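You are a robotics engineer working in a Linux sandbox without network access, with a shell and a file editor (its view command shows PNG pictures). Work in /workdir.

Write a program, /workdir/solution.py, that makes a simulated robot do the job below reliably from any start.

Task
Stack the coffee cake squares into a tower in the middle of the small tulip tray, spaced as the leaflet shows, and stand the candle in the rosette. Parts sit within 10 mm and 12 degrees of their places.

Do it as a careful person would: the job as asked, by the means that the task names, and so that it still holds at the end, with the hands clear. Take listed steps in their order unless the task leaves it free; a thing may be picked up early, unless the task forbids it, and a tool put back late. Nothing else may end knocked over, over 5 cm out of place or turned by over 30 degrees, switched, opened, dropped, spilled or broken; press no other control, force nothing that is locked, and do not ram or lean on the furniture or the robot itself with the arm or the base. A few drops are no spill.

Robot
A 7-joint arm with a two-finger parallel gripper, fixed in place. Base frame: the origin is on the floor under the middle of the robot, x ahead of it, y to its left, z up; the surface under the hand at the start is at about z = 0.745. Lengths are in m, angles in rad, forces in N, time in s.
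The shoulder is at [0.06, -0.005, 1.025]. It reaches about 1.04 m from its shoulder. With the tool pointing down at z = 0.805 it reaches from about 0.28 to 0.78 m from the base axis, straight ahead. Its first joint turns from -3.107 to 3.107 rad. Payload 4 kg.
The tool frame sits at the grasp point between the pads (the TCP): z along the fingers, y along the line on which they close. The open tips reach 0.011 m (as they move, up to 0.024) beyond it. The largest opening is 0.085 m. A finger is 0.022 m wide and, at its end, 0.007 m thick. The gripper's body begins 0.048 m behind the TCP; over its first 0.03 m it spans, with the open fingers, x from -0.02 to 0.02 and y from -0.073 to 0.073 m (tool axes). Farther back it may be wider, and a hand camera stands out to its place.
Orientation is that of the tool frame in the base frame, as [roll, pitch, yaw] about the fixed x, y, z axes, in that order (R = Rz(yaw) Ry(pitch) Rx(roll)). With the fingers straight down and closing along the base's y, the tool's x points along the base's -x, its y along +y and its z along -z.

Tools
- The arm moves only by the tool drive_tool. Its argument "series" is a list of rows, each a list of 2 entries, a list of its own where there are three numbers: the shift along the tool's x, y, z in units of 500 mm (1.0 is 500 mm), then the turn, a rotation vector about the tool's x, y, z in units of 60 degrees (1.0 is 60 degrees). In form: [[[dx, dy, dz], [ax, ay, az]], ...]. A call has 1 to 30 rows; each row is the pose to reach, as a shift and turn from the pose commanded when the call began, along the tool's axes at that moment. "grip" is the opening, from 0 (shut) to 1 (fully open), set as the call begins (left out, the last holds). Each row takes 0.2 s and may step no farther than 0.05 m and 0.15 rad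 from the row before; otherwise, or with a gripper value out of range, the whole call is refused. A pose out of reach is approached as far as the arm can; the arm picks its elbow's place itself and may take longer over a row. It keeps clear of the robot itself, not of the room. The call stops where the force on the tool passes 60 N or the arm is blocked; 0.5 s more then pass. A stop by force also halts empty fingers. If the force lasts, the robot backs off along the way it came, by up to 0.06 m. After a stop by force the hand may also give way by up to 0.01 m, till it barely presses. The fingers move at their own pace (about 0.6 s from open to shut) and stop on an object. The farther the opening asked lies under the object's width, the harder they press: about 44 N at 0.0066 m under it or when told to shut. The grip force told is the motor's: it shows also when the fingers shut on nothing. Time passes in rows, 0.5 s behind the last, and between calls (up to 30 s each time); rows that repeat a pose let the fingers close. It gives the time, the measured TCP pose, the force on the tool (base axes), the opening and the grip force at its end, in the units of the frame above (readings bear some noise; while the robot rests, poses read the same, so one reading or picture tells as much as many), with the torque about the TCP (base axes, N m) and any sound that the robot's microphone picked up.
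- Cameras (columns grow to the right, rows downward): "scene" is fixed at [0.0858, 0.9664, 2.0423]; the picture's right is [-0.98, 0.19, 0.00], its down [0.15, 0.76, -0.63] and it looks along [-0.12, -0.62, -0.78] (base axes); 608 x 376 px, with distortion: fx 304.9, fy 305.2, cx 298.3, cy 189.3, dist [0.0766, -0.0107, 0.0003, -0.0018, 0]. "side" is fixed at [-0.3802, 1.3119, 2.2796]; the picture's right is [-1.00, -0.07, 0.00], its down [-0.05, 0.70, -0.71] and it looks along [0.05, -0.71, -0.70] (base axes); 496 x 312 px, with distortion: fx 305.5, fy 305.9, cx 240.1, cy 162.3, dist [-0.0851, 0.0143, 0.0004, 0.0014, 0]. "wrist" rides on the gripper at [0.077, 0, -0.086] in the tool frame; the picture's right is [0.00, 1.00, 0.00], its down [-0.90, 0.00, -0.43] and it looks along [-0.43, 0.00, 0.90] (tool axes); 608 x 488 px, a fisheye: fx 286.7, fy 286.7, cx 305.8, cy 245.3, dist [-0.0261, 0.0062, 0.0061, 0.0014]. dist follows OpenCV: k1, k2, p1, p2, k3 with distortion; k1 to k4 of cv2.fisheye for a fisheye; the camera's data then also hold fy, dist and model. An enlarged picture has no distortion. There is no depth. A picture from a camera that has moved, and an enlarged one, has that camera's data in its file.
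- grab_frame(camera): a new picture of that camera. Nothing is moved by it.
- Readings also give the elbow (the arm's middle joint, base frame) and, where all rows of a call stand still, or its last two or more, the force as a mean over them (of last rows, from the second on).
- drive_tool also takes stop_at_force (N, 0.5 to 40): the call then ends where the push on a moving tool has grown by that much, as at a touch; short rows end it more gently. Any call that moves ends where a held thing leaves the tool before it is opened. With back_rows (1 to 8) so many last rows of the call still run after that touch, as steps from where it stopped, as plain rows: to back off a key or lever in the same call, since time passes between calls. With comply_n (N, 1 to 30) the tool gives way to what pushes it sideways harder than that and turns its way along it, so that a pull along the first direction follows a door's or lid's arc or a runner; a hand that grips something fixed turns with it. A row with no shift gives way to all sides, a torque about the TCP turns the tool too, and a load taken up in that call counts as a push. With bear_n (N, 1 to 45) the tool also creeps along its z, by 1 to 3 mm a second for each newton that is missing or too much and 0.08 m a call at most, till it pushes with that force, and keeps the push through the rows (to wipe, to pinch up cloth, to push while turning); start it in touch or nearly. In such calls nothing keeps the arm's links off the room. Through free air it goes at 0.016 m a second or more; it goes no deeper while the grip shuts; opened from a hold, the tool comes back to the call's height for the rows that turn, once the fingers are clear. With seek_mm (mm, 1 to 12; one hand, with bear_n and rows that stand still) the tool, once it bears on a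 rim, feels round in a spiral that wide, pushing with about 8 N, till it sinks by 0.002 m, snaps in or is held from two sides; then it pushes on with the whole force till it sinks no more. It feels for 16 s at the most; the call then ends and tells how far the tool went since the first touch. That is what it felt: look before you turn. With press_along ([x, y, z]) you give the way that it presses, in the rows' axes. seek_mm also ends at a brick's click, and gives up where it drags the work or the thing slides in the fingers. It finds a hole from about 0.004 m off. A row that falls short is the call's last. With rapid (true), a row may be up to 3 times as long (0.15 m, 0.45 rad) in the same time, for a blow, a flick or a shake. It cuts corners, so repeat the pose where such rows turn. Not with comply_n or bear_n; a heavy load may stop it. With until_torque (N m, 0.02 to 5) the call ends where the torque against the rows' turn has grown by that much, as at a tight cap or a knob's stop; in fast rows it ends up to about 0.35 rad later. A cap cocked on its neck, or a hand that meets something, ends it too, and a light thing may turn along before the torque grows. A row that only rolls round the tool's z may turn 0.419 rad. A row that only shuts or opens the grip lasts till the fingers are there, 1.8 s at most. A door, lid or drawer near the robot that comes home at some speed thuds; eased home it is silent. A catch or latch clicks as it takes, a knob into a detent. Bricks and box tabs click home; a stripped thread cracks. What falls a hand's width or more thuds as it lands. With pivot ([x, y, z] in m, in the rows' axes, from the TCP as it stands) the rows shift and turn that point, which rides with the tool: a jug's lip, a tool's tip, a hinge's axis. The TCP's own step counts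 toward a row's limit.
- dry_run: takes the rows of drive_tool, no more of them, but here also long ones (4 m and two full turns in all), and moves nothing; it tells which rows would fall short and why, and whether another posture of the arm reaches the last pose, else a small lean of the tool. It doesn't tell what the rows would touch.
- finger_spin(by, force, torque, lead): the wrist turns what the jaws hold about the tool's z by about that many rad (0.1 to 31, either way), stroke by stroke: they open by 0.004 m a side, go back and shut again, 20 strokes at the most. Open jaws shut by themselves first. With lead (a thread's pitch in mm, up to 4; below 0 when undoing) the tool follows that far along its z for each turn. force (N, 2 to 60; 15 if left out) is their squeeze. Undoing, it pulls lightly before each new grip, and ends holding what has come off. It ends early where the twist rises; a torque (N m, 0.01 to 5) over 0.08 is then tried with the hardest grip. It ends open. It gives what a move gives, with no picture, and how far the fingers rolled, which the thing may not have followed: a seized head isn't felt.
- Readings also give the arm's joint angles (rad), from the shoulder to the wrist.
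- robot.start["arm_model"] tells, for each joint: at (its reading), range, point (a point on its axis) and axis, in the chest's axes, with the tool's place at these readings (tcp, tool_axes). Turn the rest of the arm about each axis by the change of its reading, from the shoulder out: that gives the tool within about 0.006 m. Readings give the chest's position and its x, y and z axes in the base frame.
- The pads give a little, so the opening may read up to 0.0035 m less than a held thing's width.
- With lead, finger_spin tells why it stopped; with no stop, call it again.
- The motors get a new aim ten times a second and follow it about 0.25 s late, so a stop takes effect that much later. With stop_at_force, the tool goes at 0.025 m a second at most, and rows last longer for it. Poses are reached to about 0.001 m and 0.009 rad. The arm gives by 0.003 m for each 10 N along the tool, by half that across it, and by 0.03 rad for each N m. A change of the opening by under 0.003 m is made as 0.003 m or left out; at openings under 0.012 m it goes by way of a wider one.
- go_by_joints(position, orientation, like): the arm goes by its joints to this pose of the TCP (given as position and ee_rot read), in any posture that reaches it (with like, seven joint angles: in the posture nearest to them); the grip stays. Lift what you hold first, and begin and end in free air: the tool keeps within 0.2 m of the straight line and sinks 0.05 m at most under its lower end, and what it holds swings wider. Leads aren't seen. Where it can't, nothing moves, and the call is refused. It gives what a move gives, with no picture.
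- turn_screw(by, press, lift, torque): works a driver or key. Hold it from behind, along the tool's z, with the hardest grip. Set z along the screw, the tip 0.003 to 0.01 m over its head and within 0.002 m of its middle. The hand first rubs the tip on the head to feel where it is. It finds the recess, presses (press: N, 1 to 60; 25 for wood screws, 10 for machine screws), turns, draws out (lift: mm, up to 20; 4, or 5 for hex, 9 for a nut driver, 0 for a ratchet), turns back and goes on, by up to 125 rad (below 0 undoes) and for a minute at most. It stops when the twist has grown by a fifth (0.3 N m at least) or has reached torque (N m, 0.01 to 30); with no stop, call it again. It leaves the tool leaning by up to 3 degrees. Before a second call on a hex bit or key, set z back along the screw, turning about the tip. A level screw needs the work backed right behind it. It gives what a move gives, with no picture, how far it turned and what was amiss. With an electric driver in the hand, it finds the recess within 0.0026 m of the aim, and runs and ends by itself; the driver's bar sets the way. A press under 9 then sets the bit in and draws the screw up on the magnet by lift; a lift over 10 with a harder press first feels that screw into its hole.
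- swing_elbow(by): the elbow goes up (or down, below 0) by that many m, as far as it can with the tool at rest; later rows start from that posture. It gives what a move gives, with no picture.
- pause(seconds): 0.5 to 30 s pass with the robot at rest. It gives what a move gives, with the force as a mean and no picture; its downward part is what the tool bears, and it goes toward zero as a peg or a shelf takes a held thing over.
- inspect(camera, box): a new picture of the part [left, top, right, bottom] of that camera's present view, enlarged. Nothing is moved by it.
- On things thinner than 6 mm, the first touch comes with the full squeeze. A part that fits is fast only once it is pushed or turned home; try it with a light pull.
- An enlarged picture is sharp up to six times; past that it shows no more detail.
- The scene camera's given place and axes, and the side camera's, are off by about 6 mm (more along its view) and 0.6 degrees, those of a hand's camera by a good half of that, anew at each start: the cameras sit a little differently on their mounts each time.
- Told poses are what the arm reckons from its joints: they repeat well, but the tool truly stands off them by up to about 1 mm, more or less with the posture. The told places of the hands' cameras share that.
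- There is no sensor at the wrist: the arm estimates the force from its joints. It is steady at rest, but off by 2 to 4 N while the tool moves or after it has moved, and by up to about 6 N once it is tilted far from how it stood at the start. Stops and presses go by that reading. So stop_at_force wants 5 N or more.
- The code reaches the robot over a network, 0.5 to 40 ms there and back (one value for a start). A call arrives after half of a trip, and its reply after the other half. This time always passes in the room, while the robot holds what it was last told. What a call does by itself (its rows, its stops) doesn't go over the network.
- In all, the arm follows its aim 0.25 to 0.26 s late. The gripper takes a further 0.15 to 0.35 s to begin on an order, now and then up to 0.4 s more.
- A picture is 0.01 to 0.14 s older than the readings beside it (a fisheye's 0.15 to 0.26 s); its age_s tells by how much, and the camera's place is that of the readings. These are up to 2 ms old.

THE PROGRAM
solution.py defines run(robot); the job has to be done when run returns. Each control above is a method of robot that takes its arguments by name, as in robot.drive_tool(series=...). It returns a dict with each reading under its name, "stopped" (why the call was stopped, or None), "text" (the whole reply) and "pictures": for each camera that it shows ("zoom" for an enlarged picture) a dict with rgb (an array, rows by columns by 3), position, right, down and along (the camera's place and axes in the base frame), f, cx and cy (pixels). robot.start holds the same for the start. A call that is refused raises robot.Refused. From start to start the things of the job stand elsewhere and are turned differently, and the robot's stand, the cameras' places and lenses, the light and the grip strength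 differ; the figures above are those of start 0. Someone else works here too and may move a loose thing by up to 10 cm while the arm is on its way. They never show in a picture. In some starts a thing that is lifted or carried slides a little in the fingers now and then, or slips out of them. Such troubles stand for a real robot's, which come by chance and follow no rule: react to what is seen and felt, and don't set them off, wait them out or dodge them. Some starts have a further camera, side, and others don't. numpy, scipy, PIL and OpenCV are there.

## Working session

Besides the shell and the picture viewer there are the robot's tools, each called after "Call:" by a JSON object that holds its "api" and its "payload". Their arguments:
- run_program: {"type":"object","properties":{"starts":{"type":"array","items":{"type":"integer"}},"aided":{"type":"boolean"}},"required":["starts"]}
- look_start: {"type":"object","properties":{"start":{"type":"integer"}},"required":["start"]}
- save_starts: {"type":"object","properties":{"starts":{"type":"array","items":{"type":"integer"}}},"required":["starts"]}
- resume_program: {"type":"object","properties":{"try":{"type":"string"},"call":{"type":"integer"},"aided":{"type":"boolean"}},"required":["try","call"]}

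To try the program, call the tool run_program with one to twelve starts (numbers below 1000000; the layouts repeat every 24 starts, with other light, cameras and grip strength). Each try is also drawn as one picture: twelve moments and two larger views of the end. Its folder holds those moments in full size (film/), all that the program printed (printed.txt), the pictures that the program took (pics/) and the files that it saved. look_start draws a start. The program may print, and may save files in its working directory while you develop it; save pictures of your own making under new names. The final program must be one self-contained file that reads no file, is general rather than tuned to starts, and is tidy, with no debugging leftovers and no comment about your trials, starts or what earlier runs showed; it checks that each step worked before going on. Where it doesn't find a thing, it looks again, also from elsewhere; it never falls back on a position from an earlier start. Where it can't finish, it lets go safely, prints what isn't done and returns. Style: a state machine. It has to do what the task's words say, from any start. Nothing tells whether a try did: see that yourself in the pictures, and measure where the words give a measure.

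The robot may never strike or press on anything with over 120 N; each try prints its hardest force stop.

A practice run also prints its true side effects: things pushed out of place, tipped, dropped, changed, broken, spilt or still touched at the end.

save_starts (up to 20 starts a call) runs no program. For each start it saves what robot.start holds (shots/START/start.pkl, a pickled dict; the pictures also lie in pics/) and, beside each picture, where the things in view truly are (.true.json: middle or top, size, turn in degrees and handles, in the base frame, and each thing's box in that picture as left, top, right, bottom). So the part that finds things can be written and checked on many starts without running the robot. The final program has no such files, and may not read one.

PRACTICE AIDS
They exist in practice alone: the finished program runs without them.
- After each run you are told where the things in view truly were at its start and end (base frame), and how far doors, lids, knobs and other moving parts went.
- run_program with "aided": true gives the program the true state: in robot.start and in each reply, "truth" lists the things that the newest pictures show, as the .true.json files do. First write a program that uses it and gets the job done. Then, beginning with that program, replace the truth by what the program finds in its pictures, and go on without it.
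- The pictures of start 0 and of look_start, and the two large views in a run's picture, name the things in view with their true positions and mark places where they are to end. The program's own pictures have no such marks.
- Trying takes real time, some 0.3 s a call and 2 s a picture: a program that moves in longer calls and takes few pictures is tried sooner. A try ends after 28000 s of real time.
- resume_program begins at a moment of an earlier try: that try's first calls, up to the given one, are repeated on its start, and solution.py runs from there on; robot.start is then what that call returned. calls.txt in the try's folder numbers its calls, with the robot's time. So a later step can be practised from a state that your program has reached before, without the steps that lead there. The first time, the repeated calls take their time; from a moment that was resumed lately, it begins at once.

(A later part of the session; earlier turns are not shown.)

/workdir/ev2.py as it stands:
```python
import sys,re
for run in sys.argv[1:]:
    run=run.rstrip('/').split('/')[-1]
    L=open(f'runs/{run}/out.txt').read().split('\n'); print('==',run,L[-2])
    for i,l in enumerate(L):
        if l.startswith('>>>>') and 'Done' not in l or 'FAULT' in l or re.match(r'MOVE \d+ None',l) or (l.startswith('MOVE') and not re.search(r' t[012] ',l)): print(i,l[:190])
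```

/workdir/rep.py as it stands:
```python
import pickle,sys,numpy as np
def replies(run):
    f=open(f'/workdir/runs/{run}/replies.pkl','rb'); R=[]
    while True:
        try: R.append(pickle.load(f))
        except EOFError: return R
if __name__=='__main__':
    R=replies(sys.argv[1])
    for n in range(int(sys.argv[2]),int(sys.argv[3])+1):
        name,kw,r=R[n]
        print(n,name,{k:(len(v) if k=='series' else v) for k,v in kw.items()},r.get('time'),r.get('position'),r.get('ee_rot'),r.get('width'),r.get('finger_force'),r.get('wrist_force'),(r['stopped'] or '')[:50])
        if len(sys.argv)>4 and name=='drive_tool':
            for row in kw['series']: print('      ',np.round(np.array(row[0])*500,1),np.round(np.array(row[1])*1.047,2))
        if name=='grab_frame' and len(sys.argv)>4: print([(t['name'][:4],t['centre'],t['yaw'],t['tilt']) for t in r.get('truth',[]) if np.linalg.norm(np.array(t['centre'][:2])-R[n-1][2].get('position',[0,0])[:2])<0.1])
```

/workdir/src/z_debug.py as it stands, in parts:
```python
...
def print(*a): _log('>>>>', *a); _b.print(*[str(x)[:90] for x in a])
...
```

```bash
cd /workdir; for r in 036_start3003 036_start3001; do n=$(grep -n "did not reach" runs/$r/out.txt | head -1 | cut -d: -f1); sed -n "$((n-14)),$((n+6))p" runs/$r/out.txt | cut -c1-230; echo; done
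```

```text
[235 357s] check
     tray c0.00 s0.98 n88 [ 1.8 -1.  -1.2]
     last evidence c0.22 s1.00 n32
>>>> check: the chocolate square is not where it was expected
[236 357s] search [508.5  95.1 767.4]
     !! call 244 drive_tool  ['out of reach, approached as far as the arm can: row 4 (row 4: joint 6, 7 at its end (1 is at the shoulder); short by 0.003 m and 0.105 rad)'] 0.0525 0.1 [0.5, -1.1, -1.3]
     !! call 245 drive_tool  ['out of reach, approached as far as the arm can: row 1 (row 1: joint 6, 7 at its end (1 is at the shoulder); short by 0.001 m and 0.052 rad)'] 0.0525 0.0 [0.0, -1.5, -1.1]
     !! call 246 drive_tool  ['out of reach, approached as far as the arm can: row 1 (row 1: joint 6, 7 at its end (1 is at the shoulder); short by 0.003 m and 0.105 rad)'] 0.0525 0.1 [0.2, -1.5, -1.0]
     !! call 247 drive_tool  ['out of reach, approached as far as the arm can: row 1 (row 1: joint 6, 7 at its end (1 is at the shoulder); short by 0.003 m and 0.105 rad)'] 0.0525 0.1 [0.0, -1.3, -0.8]
     !! call 248 drive_tool  ['out of reach, approached as far as the arm can: row 1 (row 1: joint 6, 7 at its end (1 is at the shoulder); short by 0.003 m and 0.105 rad)'] 0.0525 0.1 [0.6, -0.5, -1.0]
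     !! call 249 drive_tool  ['out of reach, approached as far as the arm can: row 1 (row 1: joint 6, 7 at its end (1 is at the shoulder); short by 0.003 m and 0.105 rad)'] 0.0525 0.1 [0.7, -0.5, -0.9]
     !! call 250 drive_tool  ['out of reach, approached as far as the arm can: row 1 (row 1: joint 6, 7 at its end (1 is at the shoulder); short by 0.003 m and 0.105 rad)'] 0.0525 0.1 [0.7, -0.2, -0.3]
     !! call 251 drive_tool  ['out of reach, approached as far as the arm can: row 1 (row 1: joint 6, 7 at its end (1 is at the shoulder); short by 0.003 m and 0.105 rad)'] 0.0525 0.1 [0.9, -0.3, -0.5]
     last evidence c0.22 s1.00 n32
>>>> search: the arm did not reach its pose
[251 376s] search [484.3 112.9 930. ]
     !! call 252 drive_tool  ['out of reach, approached as far as the arm can: row 2 (row 2: joint 6, 7 at its end (1 is at the shoulder); short by 0.003 m and 0.105 rad)'] 0.0525 0.0 [0.8, -0.3, -0.9]
     !! call 253 drive_tool  ['out of reach, approached as far as the arm can: row 1 (row 1: joint 6, 7 at its end (1 is at the shoulder); short by 0.002 m and 0.105 rad)'] 0.0525 0.0 [0.6, -0.2, -1.1]
     !! call 254 drive_tool  ['out of reach, approached as far as the arm can: row 1 (row 1: joint 6, 7 at its end (1 is at the shoulder); short by 0.002 m and 0.105 rad)'] 0.0525 0.0 [0.3, 0.1, -1.0]
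     !! call 255 drive_tool  ['out of reach, approached as far as the arm can: row 1 (row 1: joint 6, 7 at its end (1 is at the shoulder); short by 0.002 m and 0.105 rad)'] 0.0525 0.1 [-0.1, 0.4, -1.1]
     !! call 256 drive_tool  ['out of reach, approached as far as the arm can: row 1 (row 1: joint 6, 7 at its end (1 is at the shoulder); short by 0.003 m and 0.105 rad)'] 0.0525 0.1 [0.6, 0.3, -0.5]

     !! call 740 drive_tool the held thing left the tool [] 0.0444 0.0 [-0.1, 0.5, -1.5]
     fingers True 0.0444 0.0
     last evidence c0.16 s0.53 n48
>>>> carry: the rosette square slipped out of the fingers
[744 1062s] search [605.    8.  928.5]
     !! call 750 drive_tool  ['out of reach, approached as far as the arm can: row 15 (row 15: joint 6, 7 at its end (1 is at the shoulder); short by 0.002 m and 0.087 rad)'] 0.0444 0.0 [-0.8, 1.1, -1.0]
     !! call 751 drive_tool  ['out of reach, approached as far as the arm can: row 1 (row 1: joint 6, 7 at its end (1 is at the shoulder); short by 0.002 m and 0.07 rad)'] 0.0444 0.1 [0.6, 0.5, -1.6]
     !! call 752 drive_tool  ['out of reach, approached as far as the arm can: row 1 (row 1: joint 6, 7 at its end (1 is at the shoulder); short by 0.002 m and 0.07 rad)'] 0.0444 0.0 [-0.8, 0.6, -1.2]
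     !! call 753 drive_tool  ['out of reach, approached as far as the arm can: row 1 (row 1: joint 6, 7 at its end (1 is at the shoulder); short by 0.003 m and 0.07 rad)'] 0.0444 0.0 [-0.4, 0.6, -2.0]
     !! call 754 drive_tool  ['out of reach, approached as far as the arm can: row 1 (row 1: joint 6, 7 at its end (1 is at the shoulder); short by 0.004 m and 0.052 rad)'] 0.0444 0.0 [-0.3, 0.2, -1.3]
     !! call 755 drive_tool  ['out of reach, approached as far as the arm can: row 1 (row 1: joint 6, 7 at its end (1 is at the shoulder); short by 0.004 m and 0.052 rad)'] 0.0444 0.0 [0.0, -0.3, -2.0]
     !! call 756 drive_tool  ['out of reach, approached as far as the arm can: row 1 (row 1: joint 6, 7 at its end (1 is at the shoulder); short by 0.005 m and 0.052 rad)'] 0.0444 0.1 [-0.1, -0.4, -1.9]
     !! call 757 drive_tool  ['out of reach, approached as far as the arm can: row 1 (row 1: joint 6, 7 at its end (1 is at the shoulder); short by 0.005 m and 0.052 rad)'] 0.0444 0.1 [-0.6, -0.2, -0.9]
     last evidence c0.16 s0.53 n48
>>>> search: the arm did not reach its pose
[757 1081s] search [625.6  29.8 970. ]
     !! call 758 drive_tool  ['out of reach, approached as far as the arm can: row 2 (row 2: joint 6, 7 at its end (1 is at the shoulder); short by 0.001 m and 0.105 rad)'] 0.0444 0.1 [-0.2, 0.5, -1.6]
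     !! call 759 drive_tool  ['out of reach, approached as far as the arm can: row 1 (row 1: joint 6, 7 at its end (1 is at the shoulder); short by 0.001 m and 0.105 rad)'] 0.0444 0.1 [-0.5, 0.5, -2.0]
     !! call 760 drive_tool  ['out of reach, approached as far as the arm can: row 1 (row 1: joint 6, 7 at its end (1 is at the shoulder); short by 0.001 m and 0.105 rad)'] 0.0444 0.0 [-2.3, 0.4, -2.9]
     !! call 761 drive_tool  ['out of reach, approached as far as the arm can: row 1 (row 1: joint 6, 7 at its end (1 is at the shoulder); short by 0.001 m and 0.105 rad)'] 0.0444 0.1 [0.2, 1.9, -1.5]
     !! call 762 drive_tool  ['out of reach, approached as far as the arm can: row 1 (row 1: joint 6, 7 at its end (1 is at the shoulder); short by 0.001 m and 0.105 rad)'] 0.0444 0.0 [0.2, 1.1, -1.9]
```

```bash
cd /workdir; python ev2.py runs/036_start3100 runs/036_start3101 | cut -c1-170
```

```text
== 036_start3100 calls 982 time 1364.0 real 1261
206 FAULT drop at [0.6109, -0.0933, 0.8925]
210 >>>> carry: the coffee square slipped out of the fingers
225 MOVE 9 None ('coffe [607 -91 809] y-8 t90 err [ 2.  -0.6 -0.5] y1 (true tilt 90)', 'grasp', [-0.16, -0.0, 0.3], 0.062, 'drop', [-0.79, 0.0, -0.77], np.float64(1.13))
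344 FAULT drop at [0.5839, -0.0314, 0.9291]
348 >>>> carry: the rosette square slipped out of the fingers
391 MOVE 3 None ('roset [624 -19 839] y4 t0 err [ 1.6 -0.4  0.1] y-1 (true tilt 0)', 'grasp', [0.06, 0.0, 0.0], 0.062, 'drop', [-0.79, 0.0, 0.0], np.float64(0.01))
406 MOVE 3 None ('coffe [610 -28 804] y-1 t0 err [ 1.4 -0.1  1.2] y-2 (true tilt 0)', 'grasp', [-0.01, -0.0, 0.0], 0.054, 'drop', [0.79, 0.0, 0.0], np.float64(0.73))
421 MOVE 3 None ('coffe [546 -28 803] y1 t0 err [ 1.  -0.3  0.4] y-1 (true tilt 0)', 'grasp', [-1.55, -0.0, 0.0], 0.062, 'drop', [-0.0, -0.0, -0.0], np.float64(0.05))
436 MOVE 3 None ('choco [511  -2 771] y2 t0 err [ 0.3 -2.9  3.5] y0 (true tilt 0)', 'grasp', [-1.53, -0.0, 0.0], 0.062, 'drop', [-0.0, -0.0, -0.0], np.float64(0.58))
441 >>>> approach: the chocolate square is not where it was expected
457 MOVE 11 None ('choco [512   1 765] y2 t0 err [ 0.6  0.  -1.6] y-0 (true tilt 0)', 'grasp', [1.6, -0.0, 0.0], 0.062, 'drop', [-0.0, -0.0, -0.0], np.float64(0.56))
601 FAULT drop at [0.6081, -0.1618, 0.9679]
605 >>>> carry: the candle slipped out of the fingers
624 MOVE 14 None ('roset [578 -61 838] y2 t0 err [ 0.1  1.  -1.4] y0 (true tilt 0)', 'grasp', [0.04, 0.0, 0.0], 0.062, 'drop', [-0.79, 0.0, 0.0], np.float64(0.01))
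639 MOVE 13 None ('coffe [545 -95 802] y1 t0 err [-0.7  0.5 -1.1] y0 (true tilt 0)', 'grasp', [0.02, -0.0, 0.0], 0.062, 'drop', [0.79, 0.0, -0.0], np.float64(0.48))
654 MOVE 10 None ('coffe [610 -92 802] y1 t0 err [ 0.6 -0.1 -1.4] y-0 (true tilt 0)', 'grasp', [-1.56, 0.0, 0.0], 0.062, 'drop', [0.0, 0.0, 0.0], np.float64(0.05))
669 MOVE 9 None ('white [ 579 -128  765] y1 t0 err [-0.   0.2 -1.8] y-1 (true tilt 0)', 'grasp', [0.02, 0.0, -0.0], 0.062, 'drop', [-0.0, -0.0, -0.0], np.float64(0.51))
686 MOVE 5 None ('candl [ 586 -157  754] y41 t94 err [ 1.8 24.4 -0.5] y-39 (true tilt 92)', 'grasp', [-3.14, -0.0, -0.7], 0.034, 'drop', [-1.51, 0.0, 0.94], np.float64(2.
689 >>>> approach: the candle is not where it was expected
704 MOVE 5 None ('choco [ 514 -128  765] y1 t0 err [-0.   0.8 -1.7] y-0 (true tilt 0)', 'grasp', [-1.55, 0.0, 0.0], 0.062, 'drop', [-0.79, 0.0, -0.0], np.float64(0.04))
719 MOVE 2 None ('choco [ 645 -125  765] y1 t0 err [ 1.6  0.2 -1.8] y-0 (true tilt 0)', 'grasp', [-1.56, -0.0, 0.0], 0.062, 'drop', [-0.79, 0.0, -0.0], np.float64(0.05))
734 MOVE 1 None None
736 >>>> Not done: chocolate in layer 1, chocolate in layer 1, white in layer 1, coffee in layer 2, coffee in layer 2, rosette in layer 3, candle in layer 4
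== 036_start3101 calls 653 time 881.2 real 831
204 FAULT drop at [0.5498, -0.027, 0.8933]
208 >>>> carry: the coffee square slipped out of the fingers
320 FAULT drop at [0.5969, 0.0077, 0.9292]
324 >>>> carry: the rosette square slipped out of the fingers
342 MOVE 13 13 ('roset [608  43 772] y5 t90 err [ 0.5 -2.2 -1. ] y10 (true tilt 90)', 'grasp', [1.51, -0.0, -0.42], 0.062, 'drop', [1.52, -0.0, 1.15], np.float64(1.04))
385 FAULT drop at [0.6239, -0.2002, 0.9591]
389 >>>> carry: the candle slipped out of the fingers
405 MOVE 14 None ('roset [581 -58 838] y-3 t0 err [-0.1  1.1 -0.7] y-0 (true tilt 0)', 'grasp', [-0.06, 0.0, -0.0], 0.062, 'drop', [-0.79, -0.0, -0.0], np.float64(0.0))
420 MOVE 13 None ('coffe [611 -94 802] y-2 t0 err [-0.1  0.6 -0.6] y-0 (true tilt 0)', 'grasp', [-0.04, -0.0, 0.0], 0.062, 'drop', [0.79, -0.0, -0.0], np.float64(0.53))
435 MOVE 12 None ('choco [ 641 -127  766] y-3 t0 err [ 0.1  0.5 -1.1] y-0 (true tilt 0)', 'grasp', [-0.06, -0.0, 0.0], 0.062, 'drop', [-0.79, -0.0, -0.0], np.float64(0.53
450 MOVE 4 None ('coffe [547 -88 803] y-3 t0 err [-1.   0.7 -0.4] y-0 (true tilt 0)', 'grasp', [-1.63, 0.0, -0.0], 0.062, 'drop', [-0.0, 0.0, -0.0], np.float64(0.05))
467 MOVE 4 None ('white [ 576 -126  766] y-2 t0 err [-0.6 -0.2 -0.8] y1 (true tilt 0)', 'grasp', [-0.04, 0.0, 0.0], 0.062, 'drop', [-0.79, 0.0, -0.0], np.float64(0.56))
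482 MOVE 4 None None
484 >>>> Not done: chocolate in layer 1, white in layer 1, coffee in layer 2, coffee in layer 2, rosette in layer 3, candle in layer 4
```

```bash
cd /workdir; cat > jt.py <<'E'
from rep import replies
import sys,numpy as np
np.set_printoptions(precision=2,suppress=True,linewidth=200)
R=replies(sys.argv[1])
key=[k for k in R[1][2] if 'joint' in k][0]
if len(sys.argv)==2:
    print(list(R[1][2])); print([ (j['range']) for j in R[0][2]['arm_model']['joints']] if 'joints' in R[0][2]['arm_model'] else R[0][2]['arm_model'])
else:
  for n in range(int(sys.argv[2]),int(sys.argv[3])+1):
    name,kw,r=R[n]
    if name in('drive_tool','go_by_joints') and len(kw.get('series',[0]*9))>int(sys.argv[4]): print(n,len(kw.get('series',[])),np.array(r['position']),np.array(r['ee_rot']),np.array(r[key]),np.array(r['elbow']))
E
python jt.py 036_start3003; python jt.py 036_start3003 1 245 7
```

```text
['stopped', 'text', 'time', 'position', 'ee_rot', 'wrist_force', 'moment', 'width', 'finger_force', 'joint angles', 'elbow', 'chest position', 'chest axes', 'truth', 'pictures']
{'at': [-0.90251, 0.28257, 0.00925, 1.57568, -0.00192, 1.28439, -2.23001], 'range': [[-3.05433, 3.05433], [-2.19911, 2.19911], [-3.05433, 3.05433], [0.03491, 2.53073], [-3.05433, 3.05433], [-2.04204, 2.04204], [-3.05433, 3.05433]], 'point': [[0.06, 0.0, -0.1284], [0.0558, -0.0033, 0.0], [0.0871, -0.0533, 0.202], [0.1285, -0.0954, 0.4041], [0.2559, -0.2496, 0.345], [0.3182, -0.3298, 0.315], [0.3181, -0.3297, 0.1475]], 'axis': [[0.0, 0.0, 1.0], [0.7849, 0.6197, 0.0], [-0.1727, 0.2188, -0.9604], [0.7903, 0.6127, -0.0026], [-0.587, 0.7584, 0.2834], [0.7907, 0.6122, -0.0007], [0.0011, -0.0002, 1.0]], 'slides': [False, False, False, False, False, False, False], 'tcp': [0.318, -0.3296, 0.0055], 'tool_axes':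 [[-1.0, 0.0003, 0.0011], [0.0003, 1.0, 0.0002], [-0.0011, 0.0002, -1.0]]}
1 0 [0.55 0.   1.08] [-3.14 -0.3   0.  ] [-0.11  0.22 -0.14  1.54  0.04  1.08 -0.03] [ 0.15 -0.02  1.44]
5 25 [0.55 0.01 0.97] [-3.14 -0.04 -2.25] [ 0.22  0.52  0.31  1.42 -0.12  1.24 -2.16] [0.27 0.04 1.39]
8 17 [0.59 0.01 0.93] [ 3.13 -0.05 -0.74] [ 0.02  0.61 -0.04  1.4   0.07  1.1  -0.82] [ 0.3  -0.    1.37]
11 17 [0.59 0.05 0.97] [-3.14 -0.05  0.86] [-0.18  0.61 -0.46  1.32  0.24  1.23  0.59] [ 0.29 -0.05  1.37]
13 17 [0.55 0.05 0.93] [-3.14 -0.05  2.35] [-0.39  0.71 -0.84  1.46  0.49  1.23  1.86] [ 0.31 -0.11  1.35]
15 11 [ 0.62 -0.2   0.93] [-3.14 -0.05  1.92] [-0.65  0.88 -0.68  1.03  0.47  1.41  2.  ] [ 0.31 -0.2   1.29]
17 17 [ 0.65 -0.22  0.97] [-3.14 -0.05  0.41] [-0.51  0.85 -0.36  0.85  0.24  1.44  0.65] [ 0.33 -0.16  1.3 ]
19 17 [ 0.64 -0.26  0.93] [-3.14 -0.05 -1.19] [-0.41  0.84 -0.01  0.95  0.04  1.32 -0.79] [ 0.35 -0.13  1.31]
21 17 [ 0.6  -0.24  0.97] [-3.14 -0.05 -2.69] [-0.26  0.77  0.34  0.99 -0.19  1.45 -2.15] [ 0.34 -0.08  1.33]
23 17 [0.59 0.25 0.97] [-3.14 -0.05 -1.82] [ 0.5   0.76  0.09  0.98 -0.02  1.44 -2.25] [0.32 0.13 1.33]
26 17 [0.63 0.27 0.93] [ 3.14 -0.04 -0.31] [ 0.36  0.86 -0.25  0.93  0.23  1.35 -0.88] [0.36 0.11 1.3 ]
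29 18 [0.61 0.31 0.97] [-3.14 -0.05  1.29] [ 0.29  0.89 -0.58  0.83  0.41  1.48  0.58] [0.37 0.09 1.29]
32 17 [0.57 0.29 0.93] [ 3.14 -0.04  2.78] [ 0.15  0.93 -0.88  1.04  0.63  1.44  1.9 ] [0.39 0.04 1.28]
35 28 [ 0.65 -0.19  0.85] [-3.14 -0.    0.04] [-0.42  0.93 -0.25  1.05  0.21  1.18  0.23] [ 0.36 -0.14  1.28]
49 10 [0.59 0.   0.86] [ 3.14 -0.01  0.05] [-0.15  0.71 -0.26  1.49  0.21  0.96 -0.12] [ 0.33 -0.05  1.35]
54 23 [0.57 0.02 0.93] [ 3.14 -0.05  2.3 ] [-0.45  0.76 -0.89  1.41  0.55  1.26  1.84] [ 0.31 -0.13  1.33]
57 17 [0.61 0.02 0.97] [-3.14 -0.05  0.8 ] [-0.26  0.66 -0.52  1.25  0.29  1.27  0.56] [ 0.31 -0.07  1.36]
60 17 [ 0.61 -0.02  0.93] [-3.14 -0.05 -0.8 ] [-0.08  0.64 -0.1   1.35  0.1   1.13 -0.84] [ 0.31 -0.03  1.36]
62 17 [ 0.57 -0.02  0.97] [-3.14 -0.05 -2.29] [ 0.15  0.55  0.28  1.37 -0.11  1.26 -2.16] [0.28 0.03 1.38]
64 26 [0.63 0.01 0.84] [-3.14  0.01  0.24] [-0.18  0.83 -0.36  1.32  0.3   1.05  0.02] [ 0.36 -0.06  1.31]
89 12 [ 0.65 -0.27  0.85] [3.14 0.01 0.05] [-0.54  1.02 -0.3   0.87  0.27  1.29  0.35] [ 0.36 -0.19  1.25]
103 10 [ 0.64 -0.03  0.86] [ 3.14 -0.    0.06] [-0.13  0.82 -0.17  1.24  0.14  1.09  0.01] [ 0.36 -0.05  1.31]
108 23 [ 0.62 -0.    0.93] [ 3.14 -0.05  2.26] [-0.36  0.83 -0.72  1.17  0.48  1.35  1.96] [ 0.34 -0.11  1.31]
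110 17 [ 0.66 -0.01  0.97] [-3.14 -0.05  0.76] [-0.2   0.78 -0.39  0.99  0.24  1.38  0.63] [ 0.35 -0.06  1.33]
112 17 [ 0.66 -0.05  0.93] [-3.14 -0.05 -0.85] [-0.06  0.76  0.02  1.1   0.02  1.24 -0.78] [ 0.35 -0.02  1.33]
114 17 [ 0.62 -0.05  0.97] [-3.14 -0.05 -2.35] [ 0.11  0.7   0.36  1.11 -0.18  1.39 -2.14] [0.33 0.03 1.34]
117 25 [ 0.67 -0.03  0.85] [ 3.13 -0.1   0.08] [-0.17  0.83 -0.25  1.28  0.23  0.96 -0.04] [ 0.36 -0.06  1.31]
141 11 [ 0.57 -0.27  0.85] [-3.14  0.    0.11] [-0.63  0.83 -0.27  1.26  0.23  1.08  0.45] [ 0.31 -0.19  1.31]
154 10 [ 0.51 -0.03  0.85] [-3.14 -0.    0.06] [-0.25  0.6  -0.26  1.76  0.2   0.8  -0.04] [ 0.29 -0.06  1.37]
167 14 [0.57 0.35 0.85] [-3.14  0.   -0.04] [ 0.51  0.92 -0.18  1.07  0.16  1.17 -0.73] [0.35 0.16 1.28]
173 20 [0.56 0.31 0.97] [-3.14 -0.05 -1.7 ] [ 0.66  0.76  0.2   0.97 -0.1   1.45 -2.2 ] [0.29 0.17 1.33]
176 17 [0.59 0.34 0.93] [ 3.14 -0.04 -0.2 ] [ 0.53  0.85 -0.12  0.93  0.12  1.33 -0.83] [0.33 0.15 1.3 ]
178 17 [0.57 0.37 0.97] [ 3.14 -0.05  1.39] [ 0.43  0.86 -0.49  0.86  0.34  1.45  0.6 ] [0.35 0.13 1.3 ]
180 17 [0.54 0.35 0.93] [-3.14 -0.05  2.9 ] [ 0.29  0.92 -0.81  1.03  0.57  1.44  1.94] [0.38 0.09 1.29]
182 30 [ 0.68 -0.05  0.88] [ 3.14 -0.09 -0.37] [-0.08  0.83 -0.02  1.15  0.04  1.08 -0.31] [ 0.37 -0.03  1.31]
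183 12 [ 0.73 -0.19  0.85] [ 3.14 -0.1  -1.49] [-0.17  1.12  0.26  0.62 -0.14  1.38 -1.18] [ 0.43 -0.07  1.21]
197 17 [0.63 0.1  0.85] [-3.14 -0.1   0.04] [ 0.11  0.76 -0.12  1.4   0.12  0.88 -0.22] [0.35 0.03 1.33]
210 22 [0.55 0.31 0.85] [-3.14 -0.7   1.53] [-0.34  1.08 -1.04  1.64  0.4   0.53  0.97] [ 0.41 -0.13  1.23]
224 30 [0.51 0.11 0.84] [-3.14 -0.7  -1.52] [ 0.71  0.84  0.16  1.53 -2.63 -1.2   0.75] [0.3 0.2 1.3]
237 16 [0.49 0.07 0.97] [ 3.14 -0.06 -2.09] [ 0.04  0.42 -0.21  1.6  -3.   -1.18  0.76] [0.23 0.   1.41]
239 17 [0.53 0.08 0.93] [-3.14 -0.05 -0.59] [-0.22  0.57 -0.63  1.6  -2.72 -1.07  2.01] [ 0.28 -0.05  1.38]
242 17 [0.52 0.12 0.97] [-3.14 -0.05  1.  ] [-0.47  1.03 -1.64  1.51 -2.1  -1.6   3.06] [ 0.37 -0.17  1.25]
244 17 [0.52 0.12 0.97] [ 3.14 -0.05  1.22] [-0.35  1.37 -2.11  1.54 -1.77 -2.05  3.06] [ 0.44 -0.15  1.11]
245 15 [0.52 0.12 0.97] [ 3.14 -0.05  1.22] [-0.35  1.37 -2.11  1.54 -1.78 -2.05  3.06] [ 0.44 -0.15  1.11]
```

```bash
cd /workdir && ls && wc -l src/*.py && cat build.sh && cat src/d_arm.py
```

```text
__pycache__
aided.py
alib.py
aug.py
build.sh
built.py
cand.py
carry.py
cases
cast.npy
cd.py
cls.py
col.py
col2.py
cs.py
dbg1.py
dbg2.py
ds.py
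ed.py
ev.py
ev2.py
exp.py
f21.py
gl.py
grips.py
hand.py
hand2.py
jt.py
lib.py
mkcases.py
mod.py
mounts.pkl
odd.py
ov.py
pics
plot.py
plot2.py
px.py
rep.py
replay.py
rim.py
rimfit.npy
rp.py
runs
samples.npy
sheet.py
shots
simplan.py
solution.py
src
src_bak1
src_bak2
start0
stats.npy
stats.py
t1.py
t10.py
t11.py
t12.py
t13.py
t14.py
t2.py
t3.py
t4.py
t5.py
t6.py
t7.py
t8.py
t9.py
tools_dump.py
v
  308 src/a_things.py
  436 src/b_vision.py
  292 src/c_planning.py
  132 src/d_arm.py
  411 src/e_job.py
   94 src/z_debug.py
 1673 total
#!/bin/sh
cd /workdir
if [ "$1" = final ]; then cat src/[a-y]_*.py > solution.py; else cat src/[a-z]_*.py > solution.py; fi
python -m py_compile solution.py && wc -l solution.py


# ---------------------------------------------------------------- the arm

FULL_OPENING, FINGER_STEP = 0.085, 0.0032
TOUCH = 7.0


class Upset(Exception):
    """A step did not work; `spot` is where to look for what has changed."""

    def __init__(self, what, spot):
        super().__init__(what)
        self.spot = spot


class Arm:
    """The robot's controls in terms of frames. `held` is the thing in the hand, in the tool's frame."""

    def __init__(self, robot):
        self.robot = robot
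        self.mount, self.white = np.zeros(6), np.ones(3, np.float32)
        self.held = None
        self.read(robot.start)

    def read(self, reply):
        self.tool = Frame(np.array(reply["position"], float), Rotation.from_euler("xyz", reply["ee_rot"]).as_matrix())
        self.opening, self.squeeze, self.stopped = reply["width"], reply["finger_force"], reply["stopped"]

    def call(self, control, **arguments):
        try:
            self.read(control(**arguments))
        except self.robot.Refused as refusal:
            raise Upset(f"a call was refused ({refusal})", self.tool.centre) from refusal

    @property
    def cargo(self):
        return self.held and self.held.carried(ORIGIN, self.tool)

    @property
    def shape(self):
        """Points on the hand and its cargo, in the tool's frame."""
        parts = list(hand_skin(round(self.opening, 3)))
        if self.held:
            body = self.held.part(SPIKE_TIP, WICK_TOP, COLLAR_RADIUS) if self.held.kind == "candle" else self.held.body
            parts.append(body.skin(0.01))
        return np.vstack(parts)

    def unfold(self, tool):
        """Goes by the joints into the elbow-up posture that all later moves keep."""
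        self.call(self.robot.go_by_joints, position=tool.centre.tolist(),
                  orientation=Rotation.from_matrix(tool.axes).as_euler("xyz").tolist(),
                  like=[0, 0.4, 0, 1.4, 0, 1.1, 0])

    def drive(self, poses, **options):
        rows = [[(self.tool.local(pose.centre) / 0.5).tolist(),
                 (Rotation.from_matrix(self.tool.axes.T @ pose.axes).as_rotvec() / (np.pi / 3)).tolist()]
                for pose in poses]
        self.call(self.robot.drive_tool, series=rows, **options)

    def follow(self, waypoints, gently=False):
        """Moves through the waypoints and comes to rest on the last; gently, it stops at a touch."""
        end, options = waypoints[-1], {"stop_at_force": TOUCH} if gently else {}
        ahead = [pose for start, stop in zip([self.tool] + waypoints, waypoints) for pose in between(start, stop)]
        for _ in range(8):
            rows = (between(self.tool, ahead[0]) + ahead[1:] + [end])[:30]
            self.drive(rows, **options)
            if self.stopped:
                self.review_stop()
            gaps = [distance + 0.2 * angle for distance, angle in (apart(self.tool, pose) for pose in ahead[:30])]
            ahead = ahead[len(gaps) - np.argmin(gaps[::-1]):] or [end]
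            distance, angle = apart(self.tool, end)
            if len(ahead) == 1 and (distance < 0.0008 and angle < 0.01 or len(rows) == 2 and distance < 0.002):
                return
        raise Upset("the arm did not reach its pose", end.centre)

    def review_stop(self):
        """A light grip may feel empty for a moment; any other stop is an upset."""
        reason = self.stopped
        if not (self.held and "left the tool" in reason):
            raise Upset(f"the arm was stopped ({reason})", self.tool.centre)
        self.wait_for_fingers()
        if not self.feels_cargo():
            self.check_cargo(self.look(), [])

    def set_opening(self, opening):
        self.drive([self.tool], grip=opening / FULL_OPENING)

    def wait_for_fingers(self):
        """Waits till the fingers have come to rest, and tells whether they have."""
        readings = []
        for _ in range(12):
            self.call(self.robot.pause, seconds=0.5)
            readings = readings[-2:] + [(self.opening, self.squeeze)]
            if len(readings) == 3 and (np.ptp(readings, axis=0) < [0.0012, 1.5 + 0.2 * self.squeeze]).all():
                self.opening, self.squeeze = np.mean(readings, axis=0)
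                return True
        return False

    def close(self, manner):
        """Closes in small steps, so that the pads arrive slowly, and tells whether the hold is sound."""
        least, most = manner.squeeze
        self.set_opening(manner.grip + FINGER_STEP)
        for opening in (manner.grip, manner.grip, manner.grip - FINGER_STEP):
            self.set_opening(opening)
            steady = self.wait_for_fingers()
            if self.squeeze > least:
                return steady and self.squeeze < most and self.opening < manner.width + 0.002
        return False

    def feels_cargo(self):
        return self.squeeze > 0.6 * handling(self.held).squeeze[0]

    def look(self):
        picture = self.robot.grab_frame(camera="wrist")["pictures"]["wrist"]
        return View(picture, hand_boxes(self.tool, self.opening)[:-2], self.mount, self.white)

    def check_cargo(self, view, others):
        """Measures how the cargo sits in the hand, or raises an upset if it is gone."""
        cargo, closing = self.cargo, self.tool.axes[:, 1]
        upward = unit(UP - closing[2] * closing)
        axes = np.array([np.cross(closing, upward), closing, upward]).T
        sights = sights_of([view], others)
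        sighting = sight(cargo, sights, IN_HAND, axes)
        if not sighting.sure:
            guesses = [cargo, climb(cargo, sights, SLID, axes)]
            sighting = best_of([sight_near(guess, sights, IN_HAND, axes, (0, 2)) for guess in guesses])
        if sighting.sure and np.linalg.norm(sighting.thing.centre - cargo.centre) < 0.03:
            self.held = sighting.thing.carried(self.tool, ORIGIN)
        elif not self.feels_cargo():
            self.held = None
            raise Upset(f"the {name_of(cargo)} slipped out of the fingers", self.tool.centre)
```

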